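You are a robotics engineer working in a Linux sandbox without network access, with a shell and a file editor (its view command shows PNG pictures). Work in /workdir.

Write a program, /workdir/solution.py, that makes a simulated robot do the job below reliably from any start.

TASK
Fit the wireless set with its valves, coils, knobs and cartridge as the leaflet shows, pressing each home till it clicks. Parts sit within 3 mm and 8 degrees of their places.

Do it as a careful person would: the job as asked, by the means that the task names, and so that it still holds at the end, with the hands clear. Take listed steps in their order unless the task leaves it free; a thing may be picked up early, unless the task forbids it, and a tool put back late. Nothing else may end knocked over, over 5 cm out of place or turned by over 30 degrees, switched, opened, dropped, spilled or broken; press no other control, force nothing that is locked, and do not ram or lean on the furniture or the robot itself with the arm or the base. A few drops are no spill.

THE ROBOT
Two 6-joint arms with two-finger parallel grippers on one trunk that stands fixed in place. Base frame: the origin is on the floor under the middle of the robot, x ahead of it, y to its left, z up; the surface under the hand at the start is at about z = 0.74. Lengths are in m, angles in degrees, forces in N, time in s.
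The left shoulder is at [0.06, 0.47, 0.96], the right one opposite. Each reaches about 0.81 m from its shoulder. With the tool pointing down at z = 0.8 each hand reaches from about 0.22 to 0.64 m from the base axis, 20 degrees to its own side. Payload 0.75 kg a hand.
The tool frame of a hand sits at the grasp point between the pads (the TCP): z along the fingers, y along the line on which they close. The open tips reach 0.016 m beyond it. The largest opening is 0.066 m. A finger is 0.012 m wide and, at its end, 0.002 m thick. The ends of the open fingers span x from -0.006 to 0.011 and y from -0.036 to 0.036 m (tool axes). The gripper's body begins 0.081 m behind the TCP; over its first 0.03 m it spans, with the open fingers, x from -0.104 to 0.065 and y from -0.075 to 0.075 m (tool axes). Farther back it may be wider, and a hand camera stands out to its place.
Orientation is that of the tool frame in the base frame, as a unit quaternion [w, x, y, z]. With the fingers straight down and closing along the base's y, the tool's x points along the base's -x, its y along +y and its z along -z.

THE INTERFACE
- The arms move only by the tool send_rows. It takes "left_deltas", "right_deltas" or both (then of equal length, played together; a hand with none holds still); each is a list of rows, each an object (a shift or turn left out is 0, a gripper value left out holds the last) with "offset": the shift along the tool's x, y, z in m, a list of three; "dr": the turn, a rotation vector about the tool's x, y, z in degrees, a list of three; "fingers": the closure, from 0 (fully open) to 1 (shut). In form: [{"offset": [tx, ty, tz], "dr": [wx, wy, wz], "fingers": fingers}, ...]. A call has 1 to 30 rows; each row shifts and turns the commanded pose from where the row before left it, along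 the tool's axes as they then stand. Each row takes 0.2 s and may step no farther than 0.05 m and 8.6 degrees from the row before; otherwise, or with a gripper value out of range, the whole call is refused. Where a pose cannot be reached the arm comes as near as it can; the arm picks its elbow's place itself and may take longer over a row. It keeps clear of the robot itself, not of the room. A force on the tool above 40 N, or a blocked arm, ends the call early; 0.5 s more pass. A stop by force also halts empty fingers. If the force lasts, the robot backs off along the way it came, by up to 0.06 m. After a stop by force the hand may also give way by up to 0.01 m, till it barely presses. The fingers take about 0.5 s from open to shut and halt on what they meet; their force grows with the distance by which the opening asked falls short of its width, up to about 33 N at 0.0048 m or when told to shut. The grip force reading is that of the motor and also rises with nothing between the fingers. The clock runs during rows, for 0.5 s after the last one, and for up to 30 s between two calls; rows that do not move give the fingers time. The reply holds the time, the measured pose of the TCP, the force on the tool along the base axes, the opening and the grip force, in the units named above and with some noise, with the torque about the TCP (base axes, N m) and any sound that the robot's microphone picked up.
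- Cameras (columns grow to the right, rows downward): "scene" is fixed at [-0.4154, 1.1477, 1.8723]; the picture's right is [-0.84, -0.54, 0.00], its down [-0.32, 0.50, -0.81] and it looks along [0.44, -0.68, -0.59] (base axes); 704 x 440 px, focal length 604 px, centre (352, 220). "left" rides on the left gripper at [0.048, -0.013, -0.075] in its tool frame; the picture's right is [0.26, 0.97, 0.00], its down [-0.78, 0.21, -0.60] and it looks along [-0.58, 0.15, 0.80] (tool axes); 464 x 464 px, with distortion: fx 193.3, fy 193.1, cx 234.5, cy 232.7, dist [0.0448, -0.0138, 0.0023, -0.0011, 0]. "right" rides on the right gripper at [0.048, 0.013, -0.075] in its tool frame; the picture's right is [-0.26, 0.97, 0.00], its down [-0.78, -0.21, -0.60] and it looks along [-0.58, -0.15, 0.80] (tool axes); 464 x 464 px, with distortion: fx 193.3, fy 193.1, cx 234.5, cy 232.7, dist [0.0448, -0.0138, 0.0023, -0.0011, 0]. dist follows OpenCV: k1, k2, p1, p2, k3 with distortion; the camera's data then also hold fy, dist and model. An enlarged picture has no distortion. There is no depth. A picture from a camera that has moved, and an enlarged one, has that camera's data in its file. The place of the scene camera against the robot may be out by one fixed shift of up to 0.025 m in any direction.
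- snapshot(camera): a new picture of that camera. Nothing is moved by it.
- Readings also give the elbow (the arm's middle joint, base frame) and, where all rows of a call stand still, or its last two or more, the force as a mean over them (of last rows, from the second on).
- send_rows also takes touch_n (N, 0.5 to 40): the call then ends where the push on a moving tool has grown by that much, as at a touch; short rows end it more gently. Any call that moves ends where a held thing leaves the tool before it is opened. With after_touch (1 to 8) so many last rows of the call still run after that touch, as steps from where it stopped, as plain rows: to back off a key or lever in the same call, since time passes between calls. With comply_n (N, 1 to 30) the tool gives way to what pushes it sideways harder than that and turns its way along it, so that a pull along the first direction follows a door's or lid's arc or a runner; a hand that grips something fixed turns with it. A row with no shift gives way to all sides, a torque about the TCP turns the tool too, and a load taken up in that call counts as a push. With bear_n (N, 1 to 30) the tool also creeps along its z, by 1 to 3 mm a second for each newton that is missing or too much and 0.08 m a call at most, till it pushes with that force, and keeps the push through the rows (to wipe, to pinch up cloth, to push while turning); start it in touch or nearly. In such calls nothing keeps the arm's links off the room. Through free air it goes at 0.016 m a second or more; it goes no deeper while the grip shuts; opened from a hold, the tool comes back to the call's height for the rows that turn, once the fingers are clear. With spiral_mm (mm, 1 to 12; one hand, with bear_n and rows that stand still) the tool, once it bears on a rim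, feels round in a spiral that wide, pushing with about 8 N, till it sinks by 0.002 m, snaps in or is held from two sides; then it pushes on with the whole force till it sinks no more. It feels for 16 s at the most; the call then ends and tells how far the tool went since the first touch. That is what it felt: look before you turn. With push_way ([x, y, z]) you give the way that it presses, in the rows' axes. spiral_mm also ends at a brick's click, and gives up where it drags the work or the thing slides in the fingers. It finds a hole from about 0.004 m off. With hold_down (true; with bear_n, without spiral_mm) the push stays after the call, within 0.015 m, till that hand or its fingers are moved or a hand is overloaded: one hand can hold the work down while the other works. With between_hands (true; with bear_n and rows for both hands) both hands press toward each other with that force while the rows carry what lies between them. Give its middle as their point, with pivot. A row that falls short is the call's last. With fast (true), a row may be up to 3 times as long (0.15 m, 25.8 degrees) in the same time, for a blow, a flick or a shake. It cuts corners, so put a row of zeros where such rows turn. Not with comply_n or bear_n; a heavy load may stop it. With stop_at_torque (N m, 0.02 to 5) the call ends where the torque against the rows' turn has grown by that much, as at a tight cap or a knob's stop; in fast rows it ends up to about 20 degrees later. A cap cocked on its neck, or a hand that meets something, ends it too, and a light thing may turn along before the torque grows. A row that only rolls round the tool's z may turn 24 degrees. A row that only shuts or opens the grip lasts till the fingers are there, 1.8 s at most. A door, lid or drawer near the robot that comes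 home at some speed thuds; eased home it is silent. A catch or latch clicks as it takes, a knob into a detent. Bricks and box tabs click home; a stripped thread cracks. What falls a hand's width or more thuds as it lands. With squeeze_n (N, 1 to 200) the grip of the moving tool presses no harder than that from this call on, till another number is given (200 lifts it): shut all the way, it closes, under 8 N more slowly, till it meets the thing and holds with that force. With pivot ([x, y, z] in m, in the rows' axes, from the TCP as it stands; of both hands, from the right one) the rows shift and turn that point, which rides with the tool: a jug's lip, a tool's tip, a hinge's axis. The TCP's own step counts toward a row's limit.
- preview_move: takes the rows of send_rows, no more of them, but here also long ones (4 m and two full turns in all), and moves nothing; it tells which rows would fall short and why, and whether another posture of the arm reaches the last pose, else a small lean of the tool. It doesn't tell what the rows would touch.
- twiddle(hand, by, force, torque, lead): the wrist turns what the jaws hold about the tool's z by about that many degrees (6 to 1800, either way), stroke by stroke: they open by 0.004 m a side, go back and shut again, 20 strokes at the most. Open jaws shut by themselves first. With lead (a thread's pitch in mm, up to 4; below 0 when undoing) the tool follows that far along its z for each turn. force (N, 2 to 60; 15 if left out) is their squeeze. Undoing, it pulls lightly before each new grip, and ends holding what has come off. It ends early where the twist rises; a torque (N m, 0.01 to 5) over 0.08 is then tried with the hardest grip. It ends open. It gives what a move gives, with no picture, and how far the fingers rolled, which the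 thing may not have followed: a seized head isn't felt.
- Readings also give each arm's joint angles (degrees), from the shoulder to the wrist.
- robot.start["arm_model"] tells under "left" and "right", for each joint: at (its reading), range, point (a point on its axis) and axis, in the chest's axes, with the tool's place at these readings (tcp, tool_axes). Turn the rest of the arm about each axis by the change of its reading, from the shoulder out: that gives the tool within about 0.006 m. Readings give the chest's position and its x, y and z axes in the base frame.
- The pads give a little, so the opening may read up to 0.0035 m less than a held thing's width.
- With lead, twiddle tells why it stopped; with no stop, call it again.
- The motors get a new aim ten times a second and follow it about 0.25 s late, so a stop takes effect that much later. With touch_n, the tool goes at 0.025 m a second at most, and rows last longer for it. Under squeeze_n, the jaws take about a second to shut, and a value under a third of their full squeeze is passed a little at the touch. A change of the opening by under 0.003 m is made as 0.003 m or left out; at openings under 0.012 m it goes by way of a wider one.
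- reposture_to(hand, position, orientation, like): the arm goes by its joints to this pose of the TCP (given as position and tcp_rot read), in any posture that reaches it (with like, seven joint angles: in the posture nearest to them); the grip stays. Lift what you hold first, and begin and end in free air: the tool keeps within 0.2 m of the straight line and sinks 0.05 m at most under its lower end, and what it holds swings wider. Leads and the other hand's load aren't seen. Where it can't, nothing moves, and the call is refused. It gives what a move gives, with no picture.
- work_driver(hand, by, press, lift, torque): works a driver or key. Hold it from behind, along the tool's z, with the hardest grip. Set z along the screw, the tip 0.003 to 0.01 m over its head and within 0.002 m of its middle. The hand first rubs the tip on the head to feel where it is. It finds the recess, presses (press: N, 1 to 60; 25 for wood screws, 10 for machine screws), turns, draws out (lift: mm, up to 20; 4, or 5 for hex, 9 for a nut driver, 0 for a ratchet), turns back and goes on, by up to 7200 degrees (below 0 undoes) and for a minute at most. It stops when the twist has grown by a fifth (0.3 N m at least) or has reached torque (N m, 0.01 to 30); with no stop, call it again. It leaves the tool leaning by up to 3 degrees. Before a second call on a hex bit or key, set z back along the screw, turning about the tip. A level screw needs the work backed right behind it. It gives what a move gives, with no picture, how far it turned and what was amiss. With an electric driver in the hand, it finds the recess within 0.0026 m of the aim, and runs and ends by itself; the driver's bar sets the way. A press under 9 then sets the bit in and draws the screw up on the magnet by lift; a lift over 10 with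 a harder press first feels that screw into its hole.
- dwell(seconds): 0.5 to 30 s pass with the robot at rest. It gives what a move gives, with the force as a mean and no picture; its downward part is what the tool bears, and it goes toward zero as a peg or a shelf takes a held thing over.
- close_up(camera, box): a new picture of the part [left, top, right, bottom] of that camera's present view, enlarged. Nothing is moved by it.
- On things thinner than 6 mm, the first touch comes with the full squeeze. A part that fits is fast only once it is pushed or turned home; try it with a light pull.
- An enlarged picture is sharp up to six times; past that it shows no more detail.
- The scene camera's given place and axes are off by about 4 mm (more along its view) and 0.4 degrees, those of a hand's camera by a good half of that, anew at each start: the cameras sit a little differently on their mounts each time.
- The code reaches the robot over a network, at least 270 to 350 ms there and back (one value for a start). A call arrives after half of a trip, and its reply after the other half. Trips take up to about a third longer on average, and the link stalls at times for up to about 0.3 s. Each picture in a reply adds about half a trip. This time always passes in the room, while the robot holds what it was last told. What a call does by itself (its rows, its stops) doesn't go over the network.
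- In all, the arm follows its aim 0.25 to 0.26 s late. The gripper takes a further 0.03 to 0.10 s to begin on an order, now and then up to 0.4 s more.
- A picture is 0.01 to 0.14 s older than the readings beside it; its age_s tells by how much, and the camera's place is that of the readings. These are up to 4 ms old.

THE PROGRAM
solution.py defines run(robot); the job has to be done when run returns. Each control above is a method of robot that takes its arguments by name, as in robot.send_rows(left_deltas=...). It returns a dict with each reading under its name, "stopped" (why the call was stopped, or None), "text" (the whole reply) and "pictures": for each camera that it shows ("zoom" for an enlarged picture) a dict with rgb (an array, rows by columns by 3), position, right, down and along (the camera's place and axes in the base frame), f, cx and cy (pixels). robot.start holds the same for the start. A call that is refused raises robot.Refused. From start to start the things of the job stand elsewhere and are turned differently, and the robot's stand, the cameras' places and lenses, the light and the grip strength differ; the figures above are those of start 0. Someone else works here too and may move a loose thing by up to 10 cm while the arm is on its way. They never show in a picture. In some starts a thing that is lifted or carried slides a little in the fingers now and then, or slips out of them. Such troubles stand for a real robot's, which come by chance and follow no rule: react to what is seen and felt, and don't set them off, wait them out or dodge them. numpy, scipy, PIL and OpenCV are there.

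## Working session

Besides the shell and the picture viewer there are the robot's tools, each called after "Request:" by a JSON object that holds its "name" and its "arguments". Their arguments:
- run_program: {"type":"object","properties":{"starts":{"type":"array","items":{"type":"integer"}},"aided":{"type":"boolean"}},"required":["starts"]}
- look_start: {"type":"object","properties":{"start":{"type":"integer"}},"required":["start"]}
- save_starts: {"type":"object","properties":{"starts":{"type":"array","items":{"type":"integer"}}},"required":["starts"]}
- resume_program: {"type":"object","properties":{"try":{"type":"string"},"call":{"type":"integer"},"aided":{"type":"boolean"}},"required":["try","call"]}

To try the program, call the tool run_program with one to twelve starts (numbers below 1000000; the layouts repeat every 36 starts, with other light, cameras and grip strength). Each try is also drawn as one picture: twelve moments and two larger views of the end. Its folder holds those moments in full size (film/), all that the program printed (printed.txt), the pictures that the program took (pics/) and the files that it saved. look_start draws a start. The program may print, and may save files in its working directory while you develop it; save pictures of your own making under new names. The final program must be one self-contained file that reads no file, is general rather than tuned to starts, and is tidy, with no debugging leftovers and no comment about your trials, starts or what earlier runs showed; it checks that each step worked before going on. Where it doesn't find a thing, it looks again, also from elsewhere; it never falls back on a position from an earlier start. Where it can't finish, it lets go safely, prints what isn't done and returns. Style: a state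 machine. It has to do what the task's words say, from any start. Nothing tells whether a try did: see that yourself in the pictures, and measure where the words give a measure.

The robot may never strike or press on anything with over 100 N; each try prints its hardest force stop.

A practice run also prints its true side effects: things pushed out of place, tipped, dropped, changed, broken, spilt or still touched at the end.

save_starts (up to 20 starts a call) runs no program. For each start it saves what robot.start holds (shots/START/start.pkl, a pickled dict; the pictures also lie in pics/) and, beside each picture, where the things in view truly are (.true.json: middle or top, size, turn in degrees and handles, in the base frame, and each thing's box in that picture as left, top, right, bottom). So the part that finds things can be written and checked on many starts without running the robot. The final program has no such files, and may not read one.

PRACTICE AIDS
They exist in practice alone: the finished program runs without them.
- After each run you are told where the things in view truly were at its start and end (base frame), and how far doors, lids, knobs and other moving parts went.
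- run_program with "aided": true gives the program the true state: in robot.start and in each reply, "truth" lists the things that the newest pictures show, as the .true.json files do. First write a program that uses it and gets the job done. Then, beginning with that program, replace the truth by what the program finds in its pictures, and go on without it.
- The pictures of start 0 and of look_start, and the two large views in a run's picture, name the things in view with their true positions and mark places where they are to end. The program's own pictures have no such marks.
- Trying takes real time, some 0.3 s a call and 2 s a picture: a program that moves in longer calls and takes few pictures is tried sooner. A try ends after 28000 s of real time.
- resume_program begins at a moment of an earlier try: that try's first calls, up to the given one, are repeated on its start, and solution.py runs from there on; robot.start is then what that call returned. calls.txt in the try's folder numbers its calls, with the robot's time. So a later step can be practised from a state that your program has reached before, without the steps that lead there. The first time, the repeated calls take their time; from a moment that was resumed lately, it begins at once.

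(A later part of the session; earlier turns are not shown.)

```bash
cd /workdir && cat src/g_job.py
```

```text
# ---------------------------------------------------------------- the job

PARKED = np.array([0, -20, 95, 0, 100, 0]) * DEG
LOOKOUTS = [(0.32, 0.08, 1.04, 0, 0), (0.47, 0.12, 1.06, 20, -25), (0.48, 0.33, 1.04, 8, 0), (0.33, 0.33, 1.03, 0, 0)]
SEARCH_POINTS = box((0.3, 0.48, 0.66), (0, -0.2, 0.2, -0.4, 0.4, -0.58), (TABLE_Z,))
SEARCH_ROUNDS, MOST_SETBACKS, ENTRY_TRIES = 3, 40, 12


class Job:
    """The state machine: each state is a method that returns the next one."""

    def __init__(self, robot):
        self.arms = [Arm(robot, "left"), Arm(robot, "right")]
        self.scene = Scene(self.arms)
        self.move = self.held = None
        self.leads, self.inspected, self.searches, self.setbacks = [], set(), 0, 0

    def run(self):
        state = self.survey
        while state:
            try:
                say('STATE', state.__name__, 't=%.0f' % self.arm.time)
                state = state()
            except Trouble as trouble:
                say('TROUBLE', trouble)
                self.arm.mishaps.append(self.arm.tool)
                self.setbacks += 1
                if self.setbacks < MOST_SETBACKS:
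                    state = self.recover
                else:
                    print(f"Giving up: {trouble}.")
                    state = self.finish if self.setbacks < MOST_SETBACKS + 3 else None
        for seat in self.scene.seats:
            if not seat.home:
                print(f"Not done: a {seat.kind.name} is not pressed home.")

    # ---- states

    def survey(self):
        """Look over the whole table with both hands' cameras."""
        for arm, goal in self.lookouts(self.arms):
            self.travel(arm, goal)
            self.scene.observe(arm)
        say('bounds', self.scene.bounds / MM, *['\n   %s %s %.2f' % (t.kind.name, t.middle / MM, t.merit) for t in self.scene.things])
        return self.plan

    def plan(self):
        """Choose the next move of the leaflet's first unfinished step."""
        scene = self.scene
        for point in self.arms[0].pops + self.arms[1].pops:
            min(scene.seats, key=lambda seat: norm(scene.place_of(seat)[:2, 3] - point[:2])).home = False
        self.arms[0].pops, self.arms[1].pops = [], []
        self.leads = [(kind, point) for kind, point in self.leads if scene.lacks(kind)]
        seats = scene.next_seats()
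        if not seats:
            return self.inspect
        if any(seat.thing for seat in seats):
            return self.push_home
        things = [thing for kind in {seat.kind for seat in seats} for thing in scene.loose(kind)]
        if self.leads or not things or not scene.calibration.places:
            return self.search
        self.move = Planner(scene, self.arms, things, seats).next_move()
        say('MOVE', self.move.thing.kind.name, self.move.arm.side, '%.1f' % self.move.cost, self.move.thing.middle / MM, 'drag %s' % (self.move.way / MM) if isinstance(self.move, Drag) else 'transfer' if self.move.spot is not None else '')
        return self.drag if isinstance(self.move, Drag) else self.approach

    def search(self):
        """Look for what is missing: first where it was last, then all over the table, each round from another side."""
        lap, index = divmod(self.searches, len(SEARCH_POINTS))
        if lap >= SEARCH_ROUNDS:
            print("Giving up: a part cannot be found.")
            return self.finish
        self.searches += not self.leads
        point = self.leads.pop()[1] if self.leads else SEARCH_POINTS[index]
        if self.face(point, lap + len(self.leads)):
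            self.scene.observe(self.arm, [kind for kind in PARTS if self.scene.lacks(kind)])
        return self.plan

    def approach(self):
        """Hover over the part, make sure that it is still there, and settle on the grip."""
        move, scene = self.move, self.scene
        grip = move.thing.T @ move.grip
        self.travel(move.arm, moved(grip, HOVER * way_up(grip)))
        self.arm.grip(move.opening)
        scene.observe(self.arm)
        if not (move.thing in scene.things and scene.confirm(self.arm, move.thing)):
            self.lose(move.thing)
            return self.plan
        self.move = Planner(scene, self.arms, [move.thing], [move.seat]).next_move(move)
        step = to_step(inverse(grip) @ move.thing.T @ self.move.grip)
        near = self.move.arm is move.arm and norm(step[:3]) < 25 * MM and norm(step[3:]) < 25 * DEG
        say('   grip', self.move.arm.side, '%.1f' % self.move.cost, 'opening %.0f' % (self.move.opening / MM), 'tilt %.0f' % (np.arccos(-(move.thing.T @ self.move.grip)[2, 2]) / DEG), near)
        self.setbacks += 0 if near else 0.5
        return self.grasp if near or self.setbacks > MOST_SETBACKS else self.approach

    def drag(self):
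        """Draw a part out of a tight or far place with the fingertips."""
        arm, move, thing, scene = self.move.arm, self.move, self.move.thing, self.scene
        self.travel(arm, moved(move.touch, thing.middle + HOVER * UP))
        self.setbacks += 0.5
        arm.grip(OPEN / 2)
        before = thing.middle
        if not scene.confirm(arm, thing):
            self.lose(thing)
        if thing not in scene.things or norm(thing.middle - before) > 15 * MM:
            return self.plan
        arm.grip(0)
        for height in (25, 12, 5, 0):
            miss = arm.steer(FINGERTIPS, apply(move.touch, FINGERTIPS) + thing.middle + height * MM * UP, free=height > 4)
        say('   on handle', miss / MM, arm.force)
        arm.draw(FINGERTIPS, move.way, thing.kind.handle[-1])
        say('   drawn', arm.force)
        arm.rise(HOVER)
        thing.fix(lambda: np.eye(4), moved(thing.T, move.way))
        self.lose(thing)
        return self.plan

    def grasp(self):
        """Take the part, lift it and see how it sits in the fingers."""
        arm, move, thing = self.arm, self.move, self.move.thing
        arm.grip(move.opening)
        grip = thing.T @ move.grip
        arm.straight(moved(grip, 24 * MM * way_up(grip)))
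        before = thing.middle
        if not self.scene.confirm(arm, thing) or norm(thing.middle - before) > 12 * MM:
            raise Trouble(f"the {thing.kind.name} has moved")
        grip = thing.T @ move.grip
        for height in (15 * MM, 8 * MM, 3 * MM, 0):
            miss = arm.steer(np.zeros(3), grip[:3, 3] + height * way_up(grip), free=height > 5 * MM)
        say('at grip', mm(inverse(grip) @ arm.tool), arm.force)
        arm.grip(0)
        say('width %.1f %.1f' % (arm.width / MM, move.width / MM))
        if abs(arm.width + 1 * MM - move.width) > 4.5 * MM:
            arm.grip(move.opening)
            raise Trouble(f"the fingers missed the {thing.kind.name}")
        thing.fix(lambda: arm.tool, thing.T)
        self.held, self.searches, arm.clicked = thing, 0, False
        arm.straight(moved(arm.tool, HOVER * way_up(grip)))
        self.check_hold()
        return self.carry if move.spot is None else self.lay_down

    def carry(self):
        """Bring the part over its seat, turned in the way that suits the arm best."""
        thing, scene = self.held, self.scene
        self.move.radio = None
        place = scene.place_of(self.move.seat)
        goals = place @ thing.kind.symmetry @ inverse(thing.local)
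        costs = seat_costs(scene.room(without=thing), self.arm, goals, self.move.width, place)
        say('   seat cost %.1f' % costs.min())
        if not np.isfinite(costs.min()):
            return self.lay_down
        self.travel(self.arm, moved(goals[costs.argmin()], HOVER * UP))
        self.check_hold()
        return self.enter

    def enter(self):
        """Set the part onto the mouth of its seat; if it rests on the rim, lift it and aim anew."""
        arm, move, thing, kind = self.arm, self.move, self.held, self.held.kind
        move.tries += 1
        if move.tries > ENTRY_TRIES:
            arm.mishaps.append(arm.tool)
            return self.lay_down
        place = self.sight_seat()
        if move.tries == 1 or norm(to_step(inverse(place) @ thing.T)[3:]) > 2 * DEG:
            arm.straight(moved(place @ inverse(thing.local), (kind.travel + 16 * MM) * UP))
            place = self.sight_seat()
        slant = arm.slant()
        for heights in ((12, 8), (5, 2, -1)):
            tip, mouth = apply(thing.local, kind.tip), apply(place, kind.tip) + kind.travel * UP + move.bias - move.drift
            for height in heights:
                miss = arm.steer(tip, mouth + height * MM * (UP + slant), free=height > 0)
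                say('   h', height, miss / MM, arm.force)
            if height < 0:
                arm.press(tip, 4)
            place = self.sight_seat()
        off = apply(thing.T, kind.tip) - apply(place, kind.tip) - kind.travel * UP
        sight = apply(thing.T, kind.tip) - (arm.tool @ arm.mount)[:3, 3]
        on_rim, in_mouth = (sight * (off[2] + depth) / sight[2] for depth in (0, kind.mouth))
        say('   ENTRY', kind.name, move.tries, off / MM, 'aside', (off - on_rim)[:2] / MM, (off - in_mouth)[:2] / MM, 'bias', move.bias / MM)
        move.landing = (off, on_rim) if abs(off[2]) < 4 * MM else (move.bias, move.bias)
        sunk = off[2] - move.bias[2] < -1.5 * MM and norm(off[:2]) < 4 * MM
        if sunk or min(norm((off - error)[:2]) for error in (on_rim, in_mouth)) < kind.catch:
            return self.press
        return self.lift_off

    def lift_off(self):
        """Take the part off the rim; the height at which it seemed to rest there tells how far its depth is misjudged."""
        move = self.move
        move.entered = False
        off, on_rim = move.landing
        move.drift += 0.35 * np.clip(off - move.bias, -2 * MM, 2 * MM) * (1, 1, 0)
        move.bias += 0.6 * (on_rim - move.bias)
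        self.arm.ease_off(max(0, move.radio[2, 3] + move.seat.local[2, 3] + self.held.kind.travel - self.held.T[2, 3]) + 14 * MM)
        return self.enter

    def press(self):
        """Press the part on till it clicks, setting it upright whenever it has given way."""
        arm, move, thing, kind = self.arm, self.move, self.held, self.held.kind
        gripped, lowest, stalls = apply(thing.local, kind.middle), kind.travel + (move.landing[0] - move.bias)[2], 0
        aside = np.zeros(3)
        while stalls < 3:
            tip = apply(thing.local, kind.tip)
            arm.bear_down(tip, 25 + 3 * (stalls > 0 and move.entered), 2 * MM, aside)
            place = self.sight_seat()
            height, lean = thing.T[2, 3] - place[2, 3] - move.bias[2], thing.T[:3, kind.axis] - place[:3, kind.axis]
            stalls, lowest = (stalls + 1) * (height > lowest - 0.8 * MM), min(lowest, height)
            lever = arm.tool[2, 3] - apply(arm.tool, tip)[2]
            move.entered = height < kind.travel - kind.mouth - 1.5 * MM or kind is CARTRIDGE
            say('   PRESSED height %.1f tilt %.1f slid %.1f' % (height / MM, norm(lean) / DEG, norm(apply(thing.local, kind.middle) - gripped) / MM), arm.clicked)
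            if arm.clicked:
                break
            if stalls and not move.entered or lever < 0.03 and norm(lean) > 6 * DEG:
                return self.lift_off
            if norm(apply(thing.local, kind.middle) - gripped) > 4 * MM and move.entered:
                break
            aside = -lean * lever * (lever > 0.03)
            if norm(aside) > 1.2 * MM:
                aside = -arm.steer(np.zeros(3), arm.tool[:3, 3] + aside, free=False)
        arm.press(tip, 0)
        return self.let_go

    def let_go(self):
        """Leave the part standing in its seat, and see how it stands."""
        arm, move, seat, thing = self.arm, self.move, self.move.seat, self.held
        self.scene.put(thing, seat, inverse(move.radio @ seat.local) @ thing.T)
        self.held = None
        arm.grip(move.width + 12 * MM)
        arm.straight(moved(arm.tool, HOVER * UP))
        seat.home = arm.clicked
        self.check_seat(seat, move.radio)
        return self.plan

    def push_home(self):
        """Push a part that stands in its seat home with the fingertips."""
        scene = self.scene
        seat = next(seat for seat in scene.next_seats() if seat.thing)
        arm, goal = push_pose(scene, self.arms, seat)
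        self.travel(arm, moved(goal, 35 * MM * UP))
        arm.grip(seat.kind.push_width)
        arm.straight(moved(goal, 18 * MM * UP))
        seat.pushes += 1
        thing, kind, radio = seat.thing, seat.kind, self.check_seat(seat)
        top, seated_top = apply(radio @ thing.local, kind.top), apply(radio @ seat.local, kind.top)
        for height in (12, 7, 3, 0):
            arm.steer(FINGERTIPS, top + height * MM * UP, free=height > 4)
        arm.clicked = False
        arm.bear_down(FINGERTIPS, 31, top[2] - seated_top[2] + 7 * MM, np.clip(seated_top - top, -4 * MM, 4 * MM))
        seat.home, height = arm.clicked, apply(arm.tool, FINGERTIPS)[2] - seated_top[2]
        say('   PUSHED height %.1f' % (height / MM), arm.clicked)
        arm.ease_off(25 * MM)
        self.check_seat(seat, radio)
        if not seat.home and (height < -6 * MM or seat.pushes > 2):
            scene.vacate(seat)
            self.setbacks += 1
            if height < -6 * MM:
                self.lose(thing)
        return self.plan

    def lay_down(self):
        """Put the part on the table, where it can be taken better."""
        arm, thing, scene = self.arm, self.held, self.scene
        goal = lay_pose(scene, arm, thing, self.move)
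        self.travel(arm, moved(goal, HOVER * way_up(goal)))
        self.check_hold()
        arm.straight(moved(goal, 18 * MM * way_up(goal)))
        for height in range(12, -12, -2):
            miss = arm.steer(np.zeros(3), goal[:3, 3] + height * MM * UP, free=height > 7)
            say('   lay', height, miss / MM, arm.force)
            if height < 7 and miss[2] > 2.5 * MM:
                break
        arm.grip(self.move.width + 16 * MM)
        self.held = None
        thing.fix(lambda: np.eye(4), thing.T)
        arm.straight(moved(arm.tool, HOVER * way_up(goal)))
        self.setbacks += 0.5
        if not scene.confirm(arm, thing):
            self.lose(thing)
        return self.plan

    def inspect(self):
        """Look once more at every seat."""
        for seat in self.scene.seats:
            if seat not in self.inspected:
                self.inspected.add(seat)
                if self.face(self.scene.place_of(seat)[:3, 3], 0):
                    self.check_seat(seat)
        return self.plan if self.scene.next_seats() else self.finish

    def recover(self):
        """Get clear after a setback, and go on with what the hand still holds."""
        arm, move = self.arm, self.move
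        if self.held and (move.entered or arm.clicked and move.radio is not None):
            return self.let_go
        if self.held and arm.width < move.width - 7 * MM:
            self.lose(self.held)
            self.held = None
        if not self.held:
            arm.grip(min(arm.width + 12 * MM, OPEN))
        if arm.halted:
            arm.retreat()
        if self.scene.room(without=self.held).clearance(arm, arm.q[None], arm.width)[0] < 0.04:
            arm.rise(HOVER)
        if not self.scene.calibration.places:
            return self.survey
        if self.scene.doubted:
            return self.relocate
        if not self.held:
            return self.plan
        move.setbacks += 1
        return self.carry if move.spot is None and move.setbacks < 3 else self.lay_down

    def relocate(self):
        """Look for the set from higher up."""
        self.scene.doubted = False
        for arm, goal in self.lookouts([self.arm] if self.held else self.arms):
            self.travel(arm, goal)
            if self.scene.sight_set(arm.look()):
                break
        return self.recover

    def finish(self):
        """Leave nothing in the hands and take them clear of the work."""
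        if self.held and self.setbacks <= MOST_SETBACKS + 1:
            self.lay_down()
        for arm in self.arms:
            self.park(arm)
        return None

    # ---- what the states share

    @staticmethod
    def lookouts(arms):
        """Tool poses from which these arms' cameras overlook their side of the table."""
        for arm in arms:
            side = np.sign(arm.shoulder[1])
            for x, y, z, tilt, yaw in LOOKOUTS:
                y = side * y - (0.06 if y > 0.2 else 0.03) * (side < 0)
                yield arm, pose(leaning(tilt, turns(2, side * yaw)), (x, y, z))

    def park(self, arm):
        if np.abs(arm.q - PARKED).max() > 10 * DEG:
            arm.glide(self.scene.room().route(arm, PARKED, arm.width))

    def travel(self, arm, goal):
        """Move one arm to a tool pose, with the other one out of the way."""
        if arm is not self.arm or not self.scene.things:
            self.arm = self.arms[arm is self.arms[0]]
            self.park(self.arm)
        self.arm, load = arm, np.zeros((0, 4))
        if self.held:
            load = np.c_[apply(self.held.local, self.held.kind.balls[:, :3]), self.held.kind.balls[:, 3]]
        arm.glide(self.scene.room(without=self.held).route(arm, arm.joints_for(goal), arm.width, load))
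        say('   arrived', (arm.tool[:3, 3] - goal[:3, 3]) / MM)

    def face(self, point, variant):
        """Point a camera at a place, if any arm can."""
        arm, goal = lookout(self.scene, self.arms, point, variant)
        if arm:
            self.travel(arm, goal)
            arm.grip(OPEN)
        return arm is not None

    def lose(self, thing):
        """Forget where a part is, and note where to look for it first."""
        self.leads = [(thing.kind, thing.middle * (1, 1, 0) + TABLE_Z * UP)] * 3
        self.scene.things = [other for other in self.scene.things if other is not thing]

    def check_hold(self):
        """Measure how the part sits in the fingers."""
        arm, thing, kind = self.arm, self.held, self.held.kind
        if arm.width < self.move.width - 7 * MM:
            raise Trouble(f"the {kind.name} slipped out")
        view = arm.look(thing.middle, 1.2 * kind.size + 0.02)
        others, frame = self.scene.others(view, thing), pose(arm.tool[:3, :3], thing.middle)
        fit = match([view], kind, thing.T, (4, 2.5, 4, 3, 7, 3), others, frame, kind is KNOB)
        if merit(fit) < 0.55:
            fit = max(fit, match([view], kind, thing.T, (9, 3, 9, 8, 20, 8), others, frame, kind is KNOB), key=merit)
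        say('held', view.n, mm(inverse(frame) @ fit.T @ inverse(thing.T) @ frame), 'merit %.2f' % merit(fit))
        overlay('held', view, [(kind.shape, fit.T, others)])
        if merit(fit) > 0.3:
            thing.fix(thing.base, fit.T)

    def sight_seat(self):
        """The seat's pose as the camera shows it now, turned to suit the held part, which is measured too."""
        arm, thing, seat, scene = self.arm, self.held, self.move.seat, self.scene
        kind = thing.kind
        if arm.width < self.move.width - 7 * MM:
            raise Trouble(f"the {kind.name} slipped out")
        views, radio = scene.sight_round(arm, apply(scene.place_of(seat), kind.tip) + 0.02 * UP, 0.1, self.move.radio)
        self.move.radio = radio
        others = scene.others(views[0], thing, radio)
        spread = np.r_[np.array([3, 2, 3]) * MM, np.array([3, 5, 3]) * DEG]
        fit = Fit(views, kind.shape, thing.T, spread, others, 2 * MM, pose(arm.tool[:3, :3], thing.middle))
        pins, in_sight = fit.support_of(range(4))
        if kind is VALVE and (pins < 0.3 or in_sight < 8) and thing.T[2, 3] > (radio @ seat.local)[2, 3] + kind.travel + 4 * MM:
            fit = match(views, kind, fit.T, (2, 2, 2, 2, 2, 2), others)
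            say('   respun %.2f %d' % (pins, in_sight), mm(inverse(thing.T) @ fit.T), fit.support_of(range(4)))
        if fit.support < 0.5:
            self.check_hold()
        else:
            thing.fix(thing.base, fit.T)
        for v in views:
            overlay('seat', v, [(kind.shape, thing.T, others), (RADIO.shape, radio, scene.others(v, RADIO))])
        places = radio @ seat.local @ kind.symmetry
        place = places[np.argmax(likeness_of_turns(places, thing.T))]
        say('   off', views[1].n, mm(inverse(place) @ thing.T), 'sup %.2f' % fit.support, 'force', arm.force)
        return place

    def check_seat(self, seat, radio=None):
        """Measure how the part stands in its seat, and give the set's pose; one that stands proud is not home."""
        scene, thing, kind = self.scene, seat.thing, seat.kind
        views, radio = scene.sight_round(self.arm, thing.middle, 1.3 * kind.size + 0.02, radio)
        others, place = scene.others(views[0], thing, radio), radio @ seat.local
        fit = match_seated(views, kind, place, others)
        if merit(fit) < 0.5:
            fit = max(fit, match(views[::-1], kind, radio @ thing.local, (1.5, 1.5, 4, 4, 4, 2), others, place), key=merit)
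        off = to_step(inverse(place) @ fit.T)
        say('   CHECK', kind.name, views[1].n, mm(inverse(place) @ fit.T), 'merit %.2f' % merit(fit), 'clicked', seat.home)
        overlay('check', views[1], [(kind.shape, fit.T, others), (RADIO.shape, radio, scene.others(views[1], RADIO))])
        if merit(fit) > 0.5 and norm(off[:2]) < 3 * MM:
            scene.put(thing, seat, inverse(place) @ fit.T)
            seat.home &= off[2] < 9 * MM
        return radio


def run(robot):
    Job(robot).run()
```

```bash
cd /workdir && cat src/d_arm.py; cat t4.py; cat plantest.py
```

```text
# ---------------------------------------------------------------- one arm

class Trouble(Exception):
    """A step did not work; the state machine looks again and retries."""


OPEN = 66 * MM
ROW_TIME = 0.2
FAST, SLOW, CREEP = 0.16, 0.06, 0.015
SAG = np.array([0, -0.6, -0.7, 0, -0.3, 0]) * DEG
FRICTION = np.array([0.22, 0.58, 0.37, 0.11, 0.08, 0.2]) * DEG
STIFFNESS = np.array([55, 265, 227, 70, 90, 10.4])
HARD_LOW = np.array([-170, -100, 15, -174, 6, -174]) * DEG
HARD_HIGH = np.array([170, 69.5, 175, 174, 125, 174]) * DEG


class Arm:
    """Moves by joint angles. q are true angles: the readings plus the errors that calibration has found."""

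    def __init__(self, robot, side):
        sign = 1 if side == "right" else -1
        self.robot, self.side = robot, side
        self.shoulder = np.array([0.06, -0.47 * sign, 0.96])
        self.signs = np.array([sign, 1, 1, sign, 1, sign])
        self.nominal_mount = pose(rot(2, (90 + 14.85 * sign) * DEG) @ rot(0, -36.65 * DEG),
                                  np.array([47.7, 12.7 * sign, -75]) * MM)
        self.errors = np.zeros(12)
        self.clicked, self.pops, self.mishaps = False, [], []
        self.note(robot.start)
        droop = self.read[1] + self.read[2] + self.read[4] - np.pi
        self.aim = self.read - np.clip(droop, 0, 2 * DEG) * SAG / SAG.sum()
        self.lead, self.trail, self.halted = SAG.copy(), self.aim[None], False

    def note(self, reply):
        """Take the readings over; the position refines the rounded joint angles."""
        q = np.delete(reply[self.side + "_joint angles"], 2) * DEG * self.signs
        J = self.jacobian(q)[:3]
        miss = reply[self.side + "_position"] - forward(self.shoulder, q)[:3, 3]
        self.read = q + J.T @ np.linalg.solve(J @ J.T + 0.01 * np.eye(3), miss)
        self.width, self.time = reply[self.side + "_width"], reply["time"]
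        self.force = np.array(reply.get(self.side + "_mean force", reply[self.side + "_wrist_force"]))

    def jacobian(self, q, point=None):
        T, elbow, wrist, axes = links(self.shoulder, q)
        pivots = np.array([self.shoulder, self.shoulder, elbow, wrist, wrist, wrist])
        return np.c_[np.cross(axes, (T[:3, 3] if point is None else point) - pivots), axes].T

    @property
    def q(self):
        return self.read + self.errors[:6]

    @property
    def tool(self):
        return forward(self.shoulder, self.q)

    @property
    def mount(self):
        return self.nominal_mount @ from_step(self.errors[6:])

    def camera(self, read, errors):
        return forward(self.shoulder, read + errors[:6]) @ self.nominal_mount @ from_step(errors[6:])

    def call(self, control, **arguments):
        try:
            reply = control(**arguments)
        except self.robot.Refused as refusal:
            raise Trouble(f"a call was refused: {refusal}") from None
        for line in reply["text"].splitlines():
            for sound in re.findall("snap|click|pop", line) if line.startswith("heard") else ():
                self.clicked = sound != "pop"
                self.pops += [self.tool[:3, 3]] * (sound == "pop")
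        return reply

    def send(self, rows, **options):
        reply = self.call(self.robot.send_rows, **{self.side + "_deltas": rows}, **options)
        self.note(reply)
        reason = reply["stopped"] or "out of reach" in reply["text"] and "out of reach"
        if reason:
            self.aim, self.halted = self.read.copy(), "left the tool" not in reason
            raise Trouble(f"the {self.side} arm was stopped: {reason}")

    def rows_between(self, first, second):
        """The steps of the tool between joint aims, and how many rows each of them needs."""
        steps = to_step(inverse(forward(self.shoulder, first)) @ forward(self.shoulder, second))
        return steps, 1 + np.maximum(norm(steps[..., :3]) / 0.045, norm(steps[..., 3:]) / (7.5 * DEG)).astype(int)

    def play(self, aims):
        """One row for each set of joint aims, or more where one would be too long."""
        aims = np.vstack([self.aim, np.clip(aims, HARD_LOW, HARD_HIGH)])
        counts = self.rows_between(aims[:-1], aims[1:])[1]
        aims = np.concatenate([np.linspace(a, b, count + 1)[1:] for a, b, count in zip(aims, aims[1:], counts)])
        for batch in np.split(aims, range(30, len(aims), 30)):
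            steps = self.rows_between(np.vstack([self.aim, batch[:-1]]), batch)[0]
            self.trail = np.vstack([self.trail[-200:], batch])
            self.send([{"offset": step[:3].tolist(), "dr": (step[3:] / DEG).tolist()} for step in steps])
            self.aim = batch[-1]

    def retreat(self):
        """After a stop, go back the way that the arm came, in one bold step."""
        steps, counts = self.rows_between(self.read, self.trail)
        back = np.argmin(norm(steps * np.repeat([1, 0.3], 3)))
        while back > 0 and counts[back - 1] == 1:
            back -= 1
        self.halted, aim, self.trail = False, self.trail[back], self.trail[:back + 1]
        self.play([aim, aim])

    def glide(self, path, speed=FAST):
        """Follow a path of joint angles from here, leading each joint by its sag and friction."""
        corners = np.vstack([self.q, path])
        fine = np.concatenate([np.linspace(a, b, 20, endpoint=False) for a, b in zip(corners, corners[1:])]
                              + [corners[-1:]])
        poses = forward(self.shoulder, fine)
        steps = to_step(inverse(poses[:-1]) @ poses[1:])
        turn = np.maximum(norm(steps[:, 3:]), np.abs(np.diff(fine, axis=0)).max(1))
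        rows = np.r_[0, np.cumsum(np.maximum(norm(steps[:, :3]), turn * 0.28) / (speed * ROW_TIME) + 1e-9)]
        count = int(np.ceil(rows[-1]))
        marks = np.r_[0, 0.4, np.arange(1, count), count - 0.4, count] * rows[-1] / count
        points = np.stack([np.interp(marks, rows, angles) for angles in fine.T], 1)
        way = np.diff(points, axis=0)
        way = np.clip(way / np.maximum(0.1 * np.abs(way).max(1, keepdims=True), 1e-9), -1, 1)
        aims = points[1:] - self.errors[:6] + self.lead + FRICTION * way
        self.play(np.vstack([aims, aims[-1]]))
        self.learn(way[-1] * (np.abs(way[-1]) == 1) * (np.abs(corners[-1] - corners[-2]) > 2 * FRICTION))

    def learn(self, way):
        """Update the sag: a joint that has just turned this way trails its aim by its friction."""
        trail = self.aim - self.read
        lead = np.where(way != 0, trail - way * FRICTION, np.clip(self.lead, trail - FRICTION, trail + FRICTION))
        self.lead = np.clip(lead, SAG - 1.5 * DEG, SAG + 1.5 * DEG)

    def steer(self, point, goal, free=True):
        """Shift a point of the hand (tool frame) to the goal.

        The commanded turn stays as it is, since the motors follow pure shifts best; friction is allowed for.
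        """
        start, here = self.read.copy(), apply(self.tool, point)
        J, spread = self.jacobian(self.q, here)[:3], np.linalg.inv(self.jacobian(self.aim))[:, :3]
        by = np.zeros(3)
        for _ in range(150):
            pull = self.aim + spread @ by - self.lead - start
            turn = pull - np.clip(pull, -FRICTION, FRICTION)
            by += 0.5 * (goal - here - J @ turn)
        rows = int(np.ceil(norm(goal - here) / (SLOW * ROW_TIME)))
        aims = solve(self.shoulder, moved(forward(self.shoulder, self.aim), np.outer(np.arange(1, rows + 1) / rows, by)))
        if not np.isfinite(aims).all() or norm(by) > norm(goal - here) + 0.03:
            raise Trouble(f"the {self.side} arm cannot reach there")
        self.play(np.vstack([aims, aims[-1]]))
        if free:
            self.learn(np.sign(turn) * ((self.read - start) * np.sign(turn) > 0.06 * DEG))
        return apply(self.tool, point) - goal

    def slant(self):
        """A sideways part for a descent, such that all big joints keep turning and their friction is known."""
        sides = 0.35 * rot(2, np.arange(0, 360, 10) * DEG)[:, 0]
        rates = (UP + sides) @ np.linalg.inv(self.jacobian(self.q))[:3, :3].T
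        return sides[np.argmax(np.min(np.abs(rates) * (1, 1, 0.7), 1))]

    def turns_for(self, point, step):
        """The joint turns that shift a point of the hand and turn the hand by this small step (base axes)."""
        weights = np.repeat([1, 0.2], 3)
        J = self.jacobian(self.q, apply(self.tool, point)) * weights[:, None]
        return np.linalg.solve(J.T @ J + 0.01 ** 2 * np.eye(6), J.T @ (step * weights))

    def give(self, q, point, force):
        """How far the joints' aims have to lead for a point of the hand to push down with this force."""
        return self.jacobian(q, apply(forward(self.shoulder, q), point))[:3].T @ (-force * UP) / STIFFNESS

    def press(self, point, force, keep=None):
        """Push straight down at a point of the hand, which keeps the turn and plumb line that it has in the pose keep.

        Each joint's aim leads by its share of the force; only the shoulder is driven past its friction.
        """
        keep, give = self.tool if keep is None else keep, self.give(self.q, point, force)
        astray = np.r_[(apply(keep, point) - apply(self.tool, point)) * (1, 1, 0), to_step(keep @ inverse(self.tool))[3:]]
        aim = (self.read + self.turns_for(point, astray) + self.lead + give
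               + np.clip(give, -FRICTION, FRICTION) * (np.arange(6) == 1))
        self.play(np.vstack([np.linspace(self.aim, aim, 4)[1:], aim, aim]))

    def draw(self, point, way, force):
        """Slide a point of the hand along this way while it presses down."""
        path = self.joints_for(moved(self.tool, np.linspace(0, way, 6)))
        self.glide([q + self.give(q, point, force) for q in path], 2 * CREEP)

    def bear_down(self, point, most, way, aside=0):
        """Press ever harder, leaning that far aside, till something clicks or the point has sunk that far."""
        start, keep = apply(self.tool, point), moved(self.tool, aside)
        for force in range(7, most + 1, 3):
            if self.clicked or apply(self.tool, point)[2] < start[2] - way:
                break
            self.press(point, force, keep)
            say('      press', force, (apply(self.tool, point) - start) / MM, self.force, mm(inverse(keep) @ self.tool)[3:])
        self.press(point, 1, keep)

    def ease_off(self, height):
        """Stop pressing and go straight up."""
        self.press(np.zeros(3), 0)
        self.steer(np.zeros(3), self.tool[:3, 3] + height * UP)

    def rise(self, height):
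        """Go up, or as much up as the joints allow."""
        self.glide([self.q + self.turns_for(np.zeros(3), np.r_[height * UP, 0, 0, 0])], SLOW)

    def joints_for(self, T):
        q = solve(self.shoulder, T)
        if not np.all((q - self.errors[:6] > HARD_LOW) & (q - self.errors[:6] < HARD_HIGH)):
            raise Trouble(f"the {self.side} arm cannot reach there")
        return q

    def straight(self, T, speed=SLOW):
        self.glide(self.joints_for(between(self.tool, T, np.linspace(0, 1, 7)[1:])), speed)

    def grip(self, width, **options):
        self.send([{"fingers": float(np.clip(1 - width / OPEN, 0, 1))}], **options)

    def look(self, at=None, size=0.0):
        """The camera's whole view, or an enlarged one of that size round a point."""
        camera, frame = self.camera(self.read, self.errors), np.array([0, 0, 464, 464])
        if at is not None:
            spot = apply(inverse(camera), at)
            half = np.clip(193 * size / 2 / max(spot[2], 0.03), 39, 232)
            middle = np.clip(232 + 193 * spot[:2] / max(spot[2], 0.03), half, 464 - half)
            frame = np.r_[middle - half, middle + half].round()
        view = View(self.call(self.robot.close_up, camera=self.side, box=[int(n) for n in frame])["pictures"]["zoom"])
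        view.T, view.arm, view.read, view.width = camera, self, self.read.copy(), self.width
        return view


class Calibration:
    """The arms' joint and camera errors and the set's place, from all sightings of the set."""

    ARM_DOUBT = np.r_[np.array([1.5, 1.5, 1.5, 3, 2, 3]) * DEG, [2 * MM] * 3, [0.25 * DEG] * 3]
    MODEL_DOUBT = np.r_[[0.8 * MM] * 3, [0.2 * DEG] * 3]

    def __init__(self, arms):
        self.arms, self.sightings, self.places = arms, [], []

    @staticmethod
    def standing(place):
        return pose(rot(2, place[..., 2]), place * (1, 1, 0) + TABLE_Z * UP)

    @property
    def T(self):
        return self.standing(self.places[-1])

    def add(self, view, fit, set_moved=False):
        if set_moved or not self.places:
            self.places.append(np.r_[fit.T[:2, 3], heading(fit.T[:3, 0])])
        camera = inverse(fit.T) @ view.T
        R, p = camera[:3, :3], camera[:3, 3]
        carry = np.block([[R, np.cross(p, R.T).T], [np.zeros((3, 3)), R]]) * self.MODEL_DOUBT
        whiten = np.linalg.inv(np.linalg.cholesky(np.linalg.inv(fit.stiffness) + carry @ carry.T))
        self.sightings.append((self.arms.index(view.arm), len(self.places) - 1, view.read, inverse(camera), whiten))
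        which, place, read, seen, whiten = (np.array(column) for column in zip(*self.sightings))

        def residuals(x):
            errors = x[:24].reshape(2, 12)
            cameras = np.stack([arm.camera(read, e) for arm, e in zip(self.arms, errors)])[which, np.arange(len(read))]
            miss = to_step(inverse(self.standing(x[24:].reshape(-1, 3)[place])) @ cameras @ seen)
            miss = (whiten @ miss[..., None])[..., 0]
            miss /= (1 + (norm(miss)[:, None] / 5) ** 2) ** 0.3
            return np.r_[miss.ravel(), (errors / self.ARM_DOUBT).ravel()]

        x = least_squares(residuals, np.concatenate([arm.errors for arm in self.arms] + self.places),
                          x_scale=0.01, max_nfev=30).x
        self.arms[0].errors, self.arms[1].errors, self.places = x[:12], x[12:24], list(x[24:].reshape(-1, 3))
from plantest import *
for n,name in ((2,'green'),(8,'green'),(9,'knob'),(32,'knob')):
    arms,sc=world(n,np.random.default_rng(0))
    for t in sc.things:
      if t.kind.name.startswith(name):
        room=sc.room(without=t);k=t.kind
        pc=[pick_costs(room,a,k,t.T)[0].min() for a in arms]
        if min(pc)<2: continue
        print(n,k.name,t.middle,'picks',np.array(pc))
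        top=apply(t.T,(0,0,.0415))+8*MM*UP if name=='green' else t.middle+.011*UP
        R=combined(pointing((27,35,42,47,52,57,62)),all_round(24))
        for sink in (9*MM,5*MM):
          goals=pose(R,top-apply(pose(R),FINGERTIPS-sink*UP))
          for a in arms:
            q=solve(a.shoulder,goals);ok=np.isfinite(q).all(1);ok[ok]=(q[ok,1]<70*DEG)&(joint_margin(np.c_[q[ok,0],0*q[ok,1],q[ok,2:]])>0)
            if not ok.any(): print('  ',a.side,'none');continue
            g=room.clearance(a,q[ok],0)
            print('  ',sink,a.side,[ '%.0f:%.0f'%(lim,g[q[ok,1]<lim*DEG].max()/MM) for lim in (64,66,67,68,69,70) if (q[ok,1]<lim*DEG).any()],np.round(q[ok][g.argmax()]/DEG),'tilt %.0f'%(np.arccos(-goals[ok][g.argmax()][2,2])/DEG))
from devlib import *
import time
NM={'radio valve':VALVE,'tuning knob':KNOB,'yellow cartridge':CARTRIDGE,**{k.name:k for k in PARTS+BLOCKS}}
def world(n,rng):
    class Rb: start=pickle.load(open(f'shots/{n%36}/start.pkl','rb'))
    arms=[Arm(Rb,s) for s in('left','right')];sc=Scene(arms);sc.bounds=np.array([.2,.85,-.7,.48]);TR=truth(n)
    def add(kind,T): t=Thing(kind);t.fix(lambda:np.eye(4),T);sc.things.append(t)
    for t in TR:
        c=np.array(t['centre'])
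        if t['name']=='wireless set': sc.calibration.places=[np.r_[c[:2],t['yaw']*DEG]]
        elif 'leaflet' in t['name']: add(LEAFLET,pose(rot(2,(t['yaw']+90)*DEG),[c[0],c[1],.74])@shift(-.096))
        elif t['name'] in NM and NM[t['name']] in BLOCKS: add(NM[t['name']],pose(rot(2,(t['yaw']+(90 if 'rest' in t['name'] else 0))*DEG),[c[0],c[1],.74]))
    for t in TR:
        k=NM.get(t['name']);c=np.array(t['centre'])
        if k in PARTS:
            room=sc.room();best=None
            for _ in range(20):
                h=(t['yaw']*DEG if k is not VALVE else rng.uniform(0,7));T=moved(k.resting(rot(2,h)@k.lying[0]@(rot(2,rng.uniform(0,7)) if k is VALVE else np.eye(3))),c*(1,1,0))
                g=room.gaps(apply(T,k.shape.corners)).min()
                if best is None or g>best[0]: best=(g,T)
                if g>0: break
            add(k,best[1]);sc.bounds[2]=min(sc.bounds[2],apply(best[1],k.shape.corners)[:,1].min()-.01)
    return arms,sc
if __name__=='__main__':
  rng=np.random.default_rng(0)
  for n in map(int,sys.argv[1:]) if len(sys.argv)>1 else range(36):
    arms,sc=world(n,rng);o=[];t0=time.time()
    for step in STEPS:
        for _ in range(10):
            things=[t for k in step for t in sc.loose(k)];seats=[s for s in sc.seats if s.kind in step and not s.thing]
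            if not things or not seats: break
            try: m=Planner(sc,arms,things,seats).next_move()
            except Trouble as e: o.append('FAIL '+str(e));break
            if isinstance(m,Drag): o.append('~%s%s%.0f:%.1f'%(m.thing.kind.name[0].upper(),m.arm.side[0],norm(m.way)*1e3,m.cost));m.thing.fix(lambda:np.eye(4),moved(m.thing.T,m.way));continue
            lean=np.arccos(-m.grip[2,2])/DEG
            (m.cost>3) and o.append('%s%s%s%d:%.1f'%('>' if m.spot is not None else '',m.thing.kind.name[0].upper(),m.arm.side[0],round(lean),m.cost))
            if m.spot is not None: m.thing.fix(lambda:np.eye(4),m.spot)
            else: m.thing.fix(lambda:np.eye(4),sc.place_of(m.seat));m.thing.seat=m.seat;m.seat.thing=m.thing
    print(n,*o,'%.0fs'%(time.time()-t0))
```

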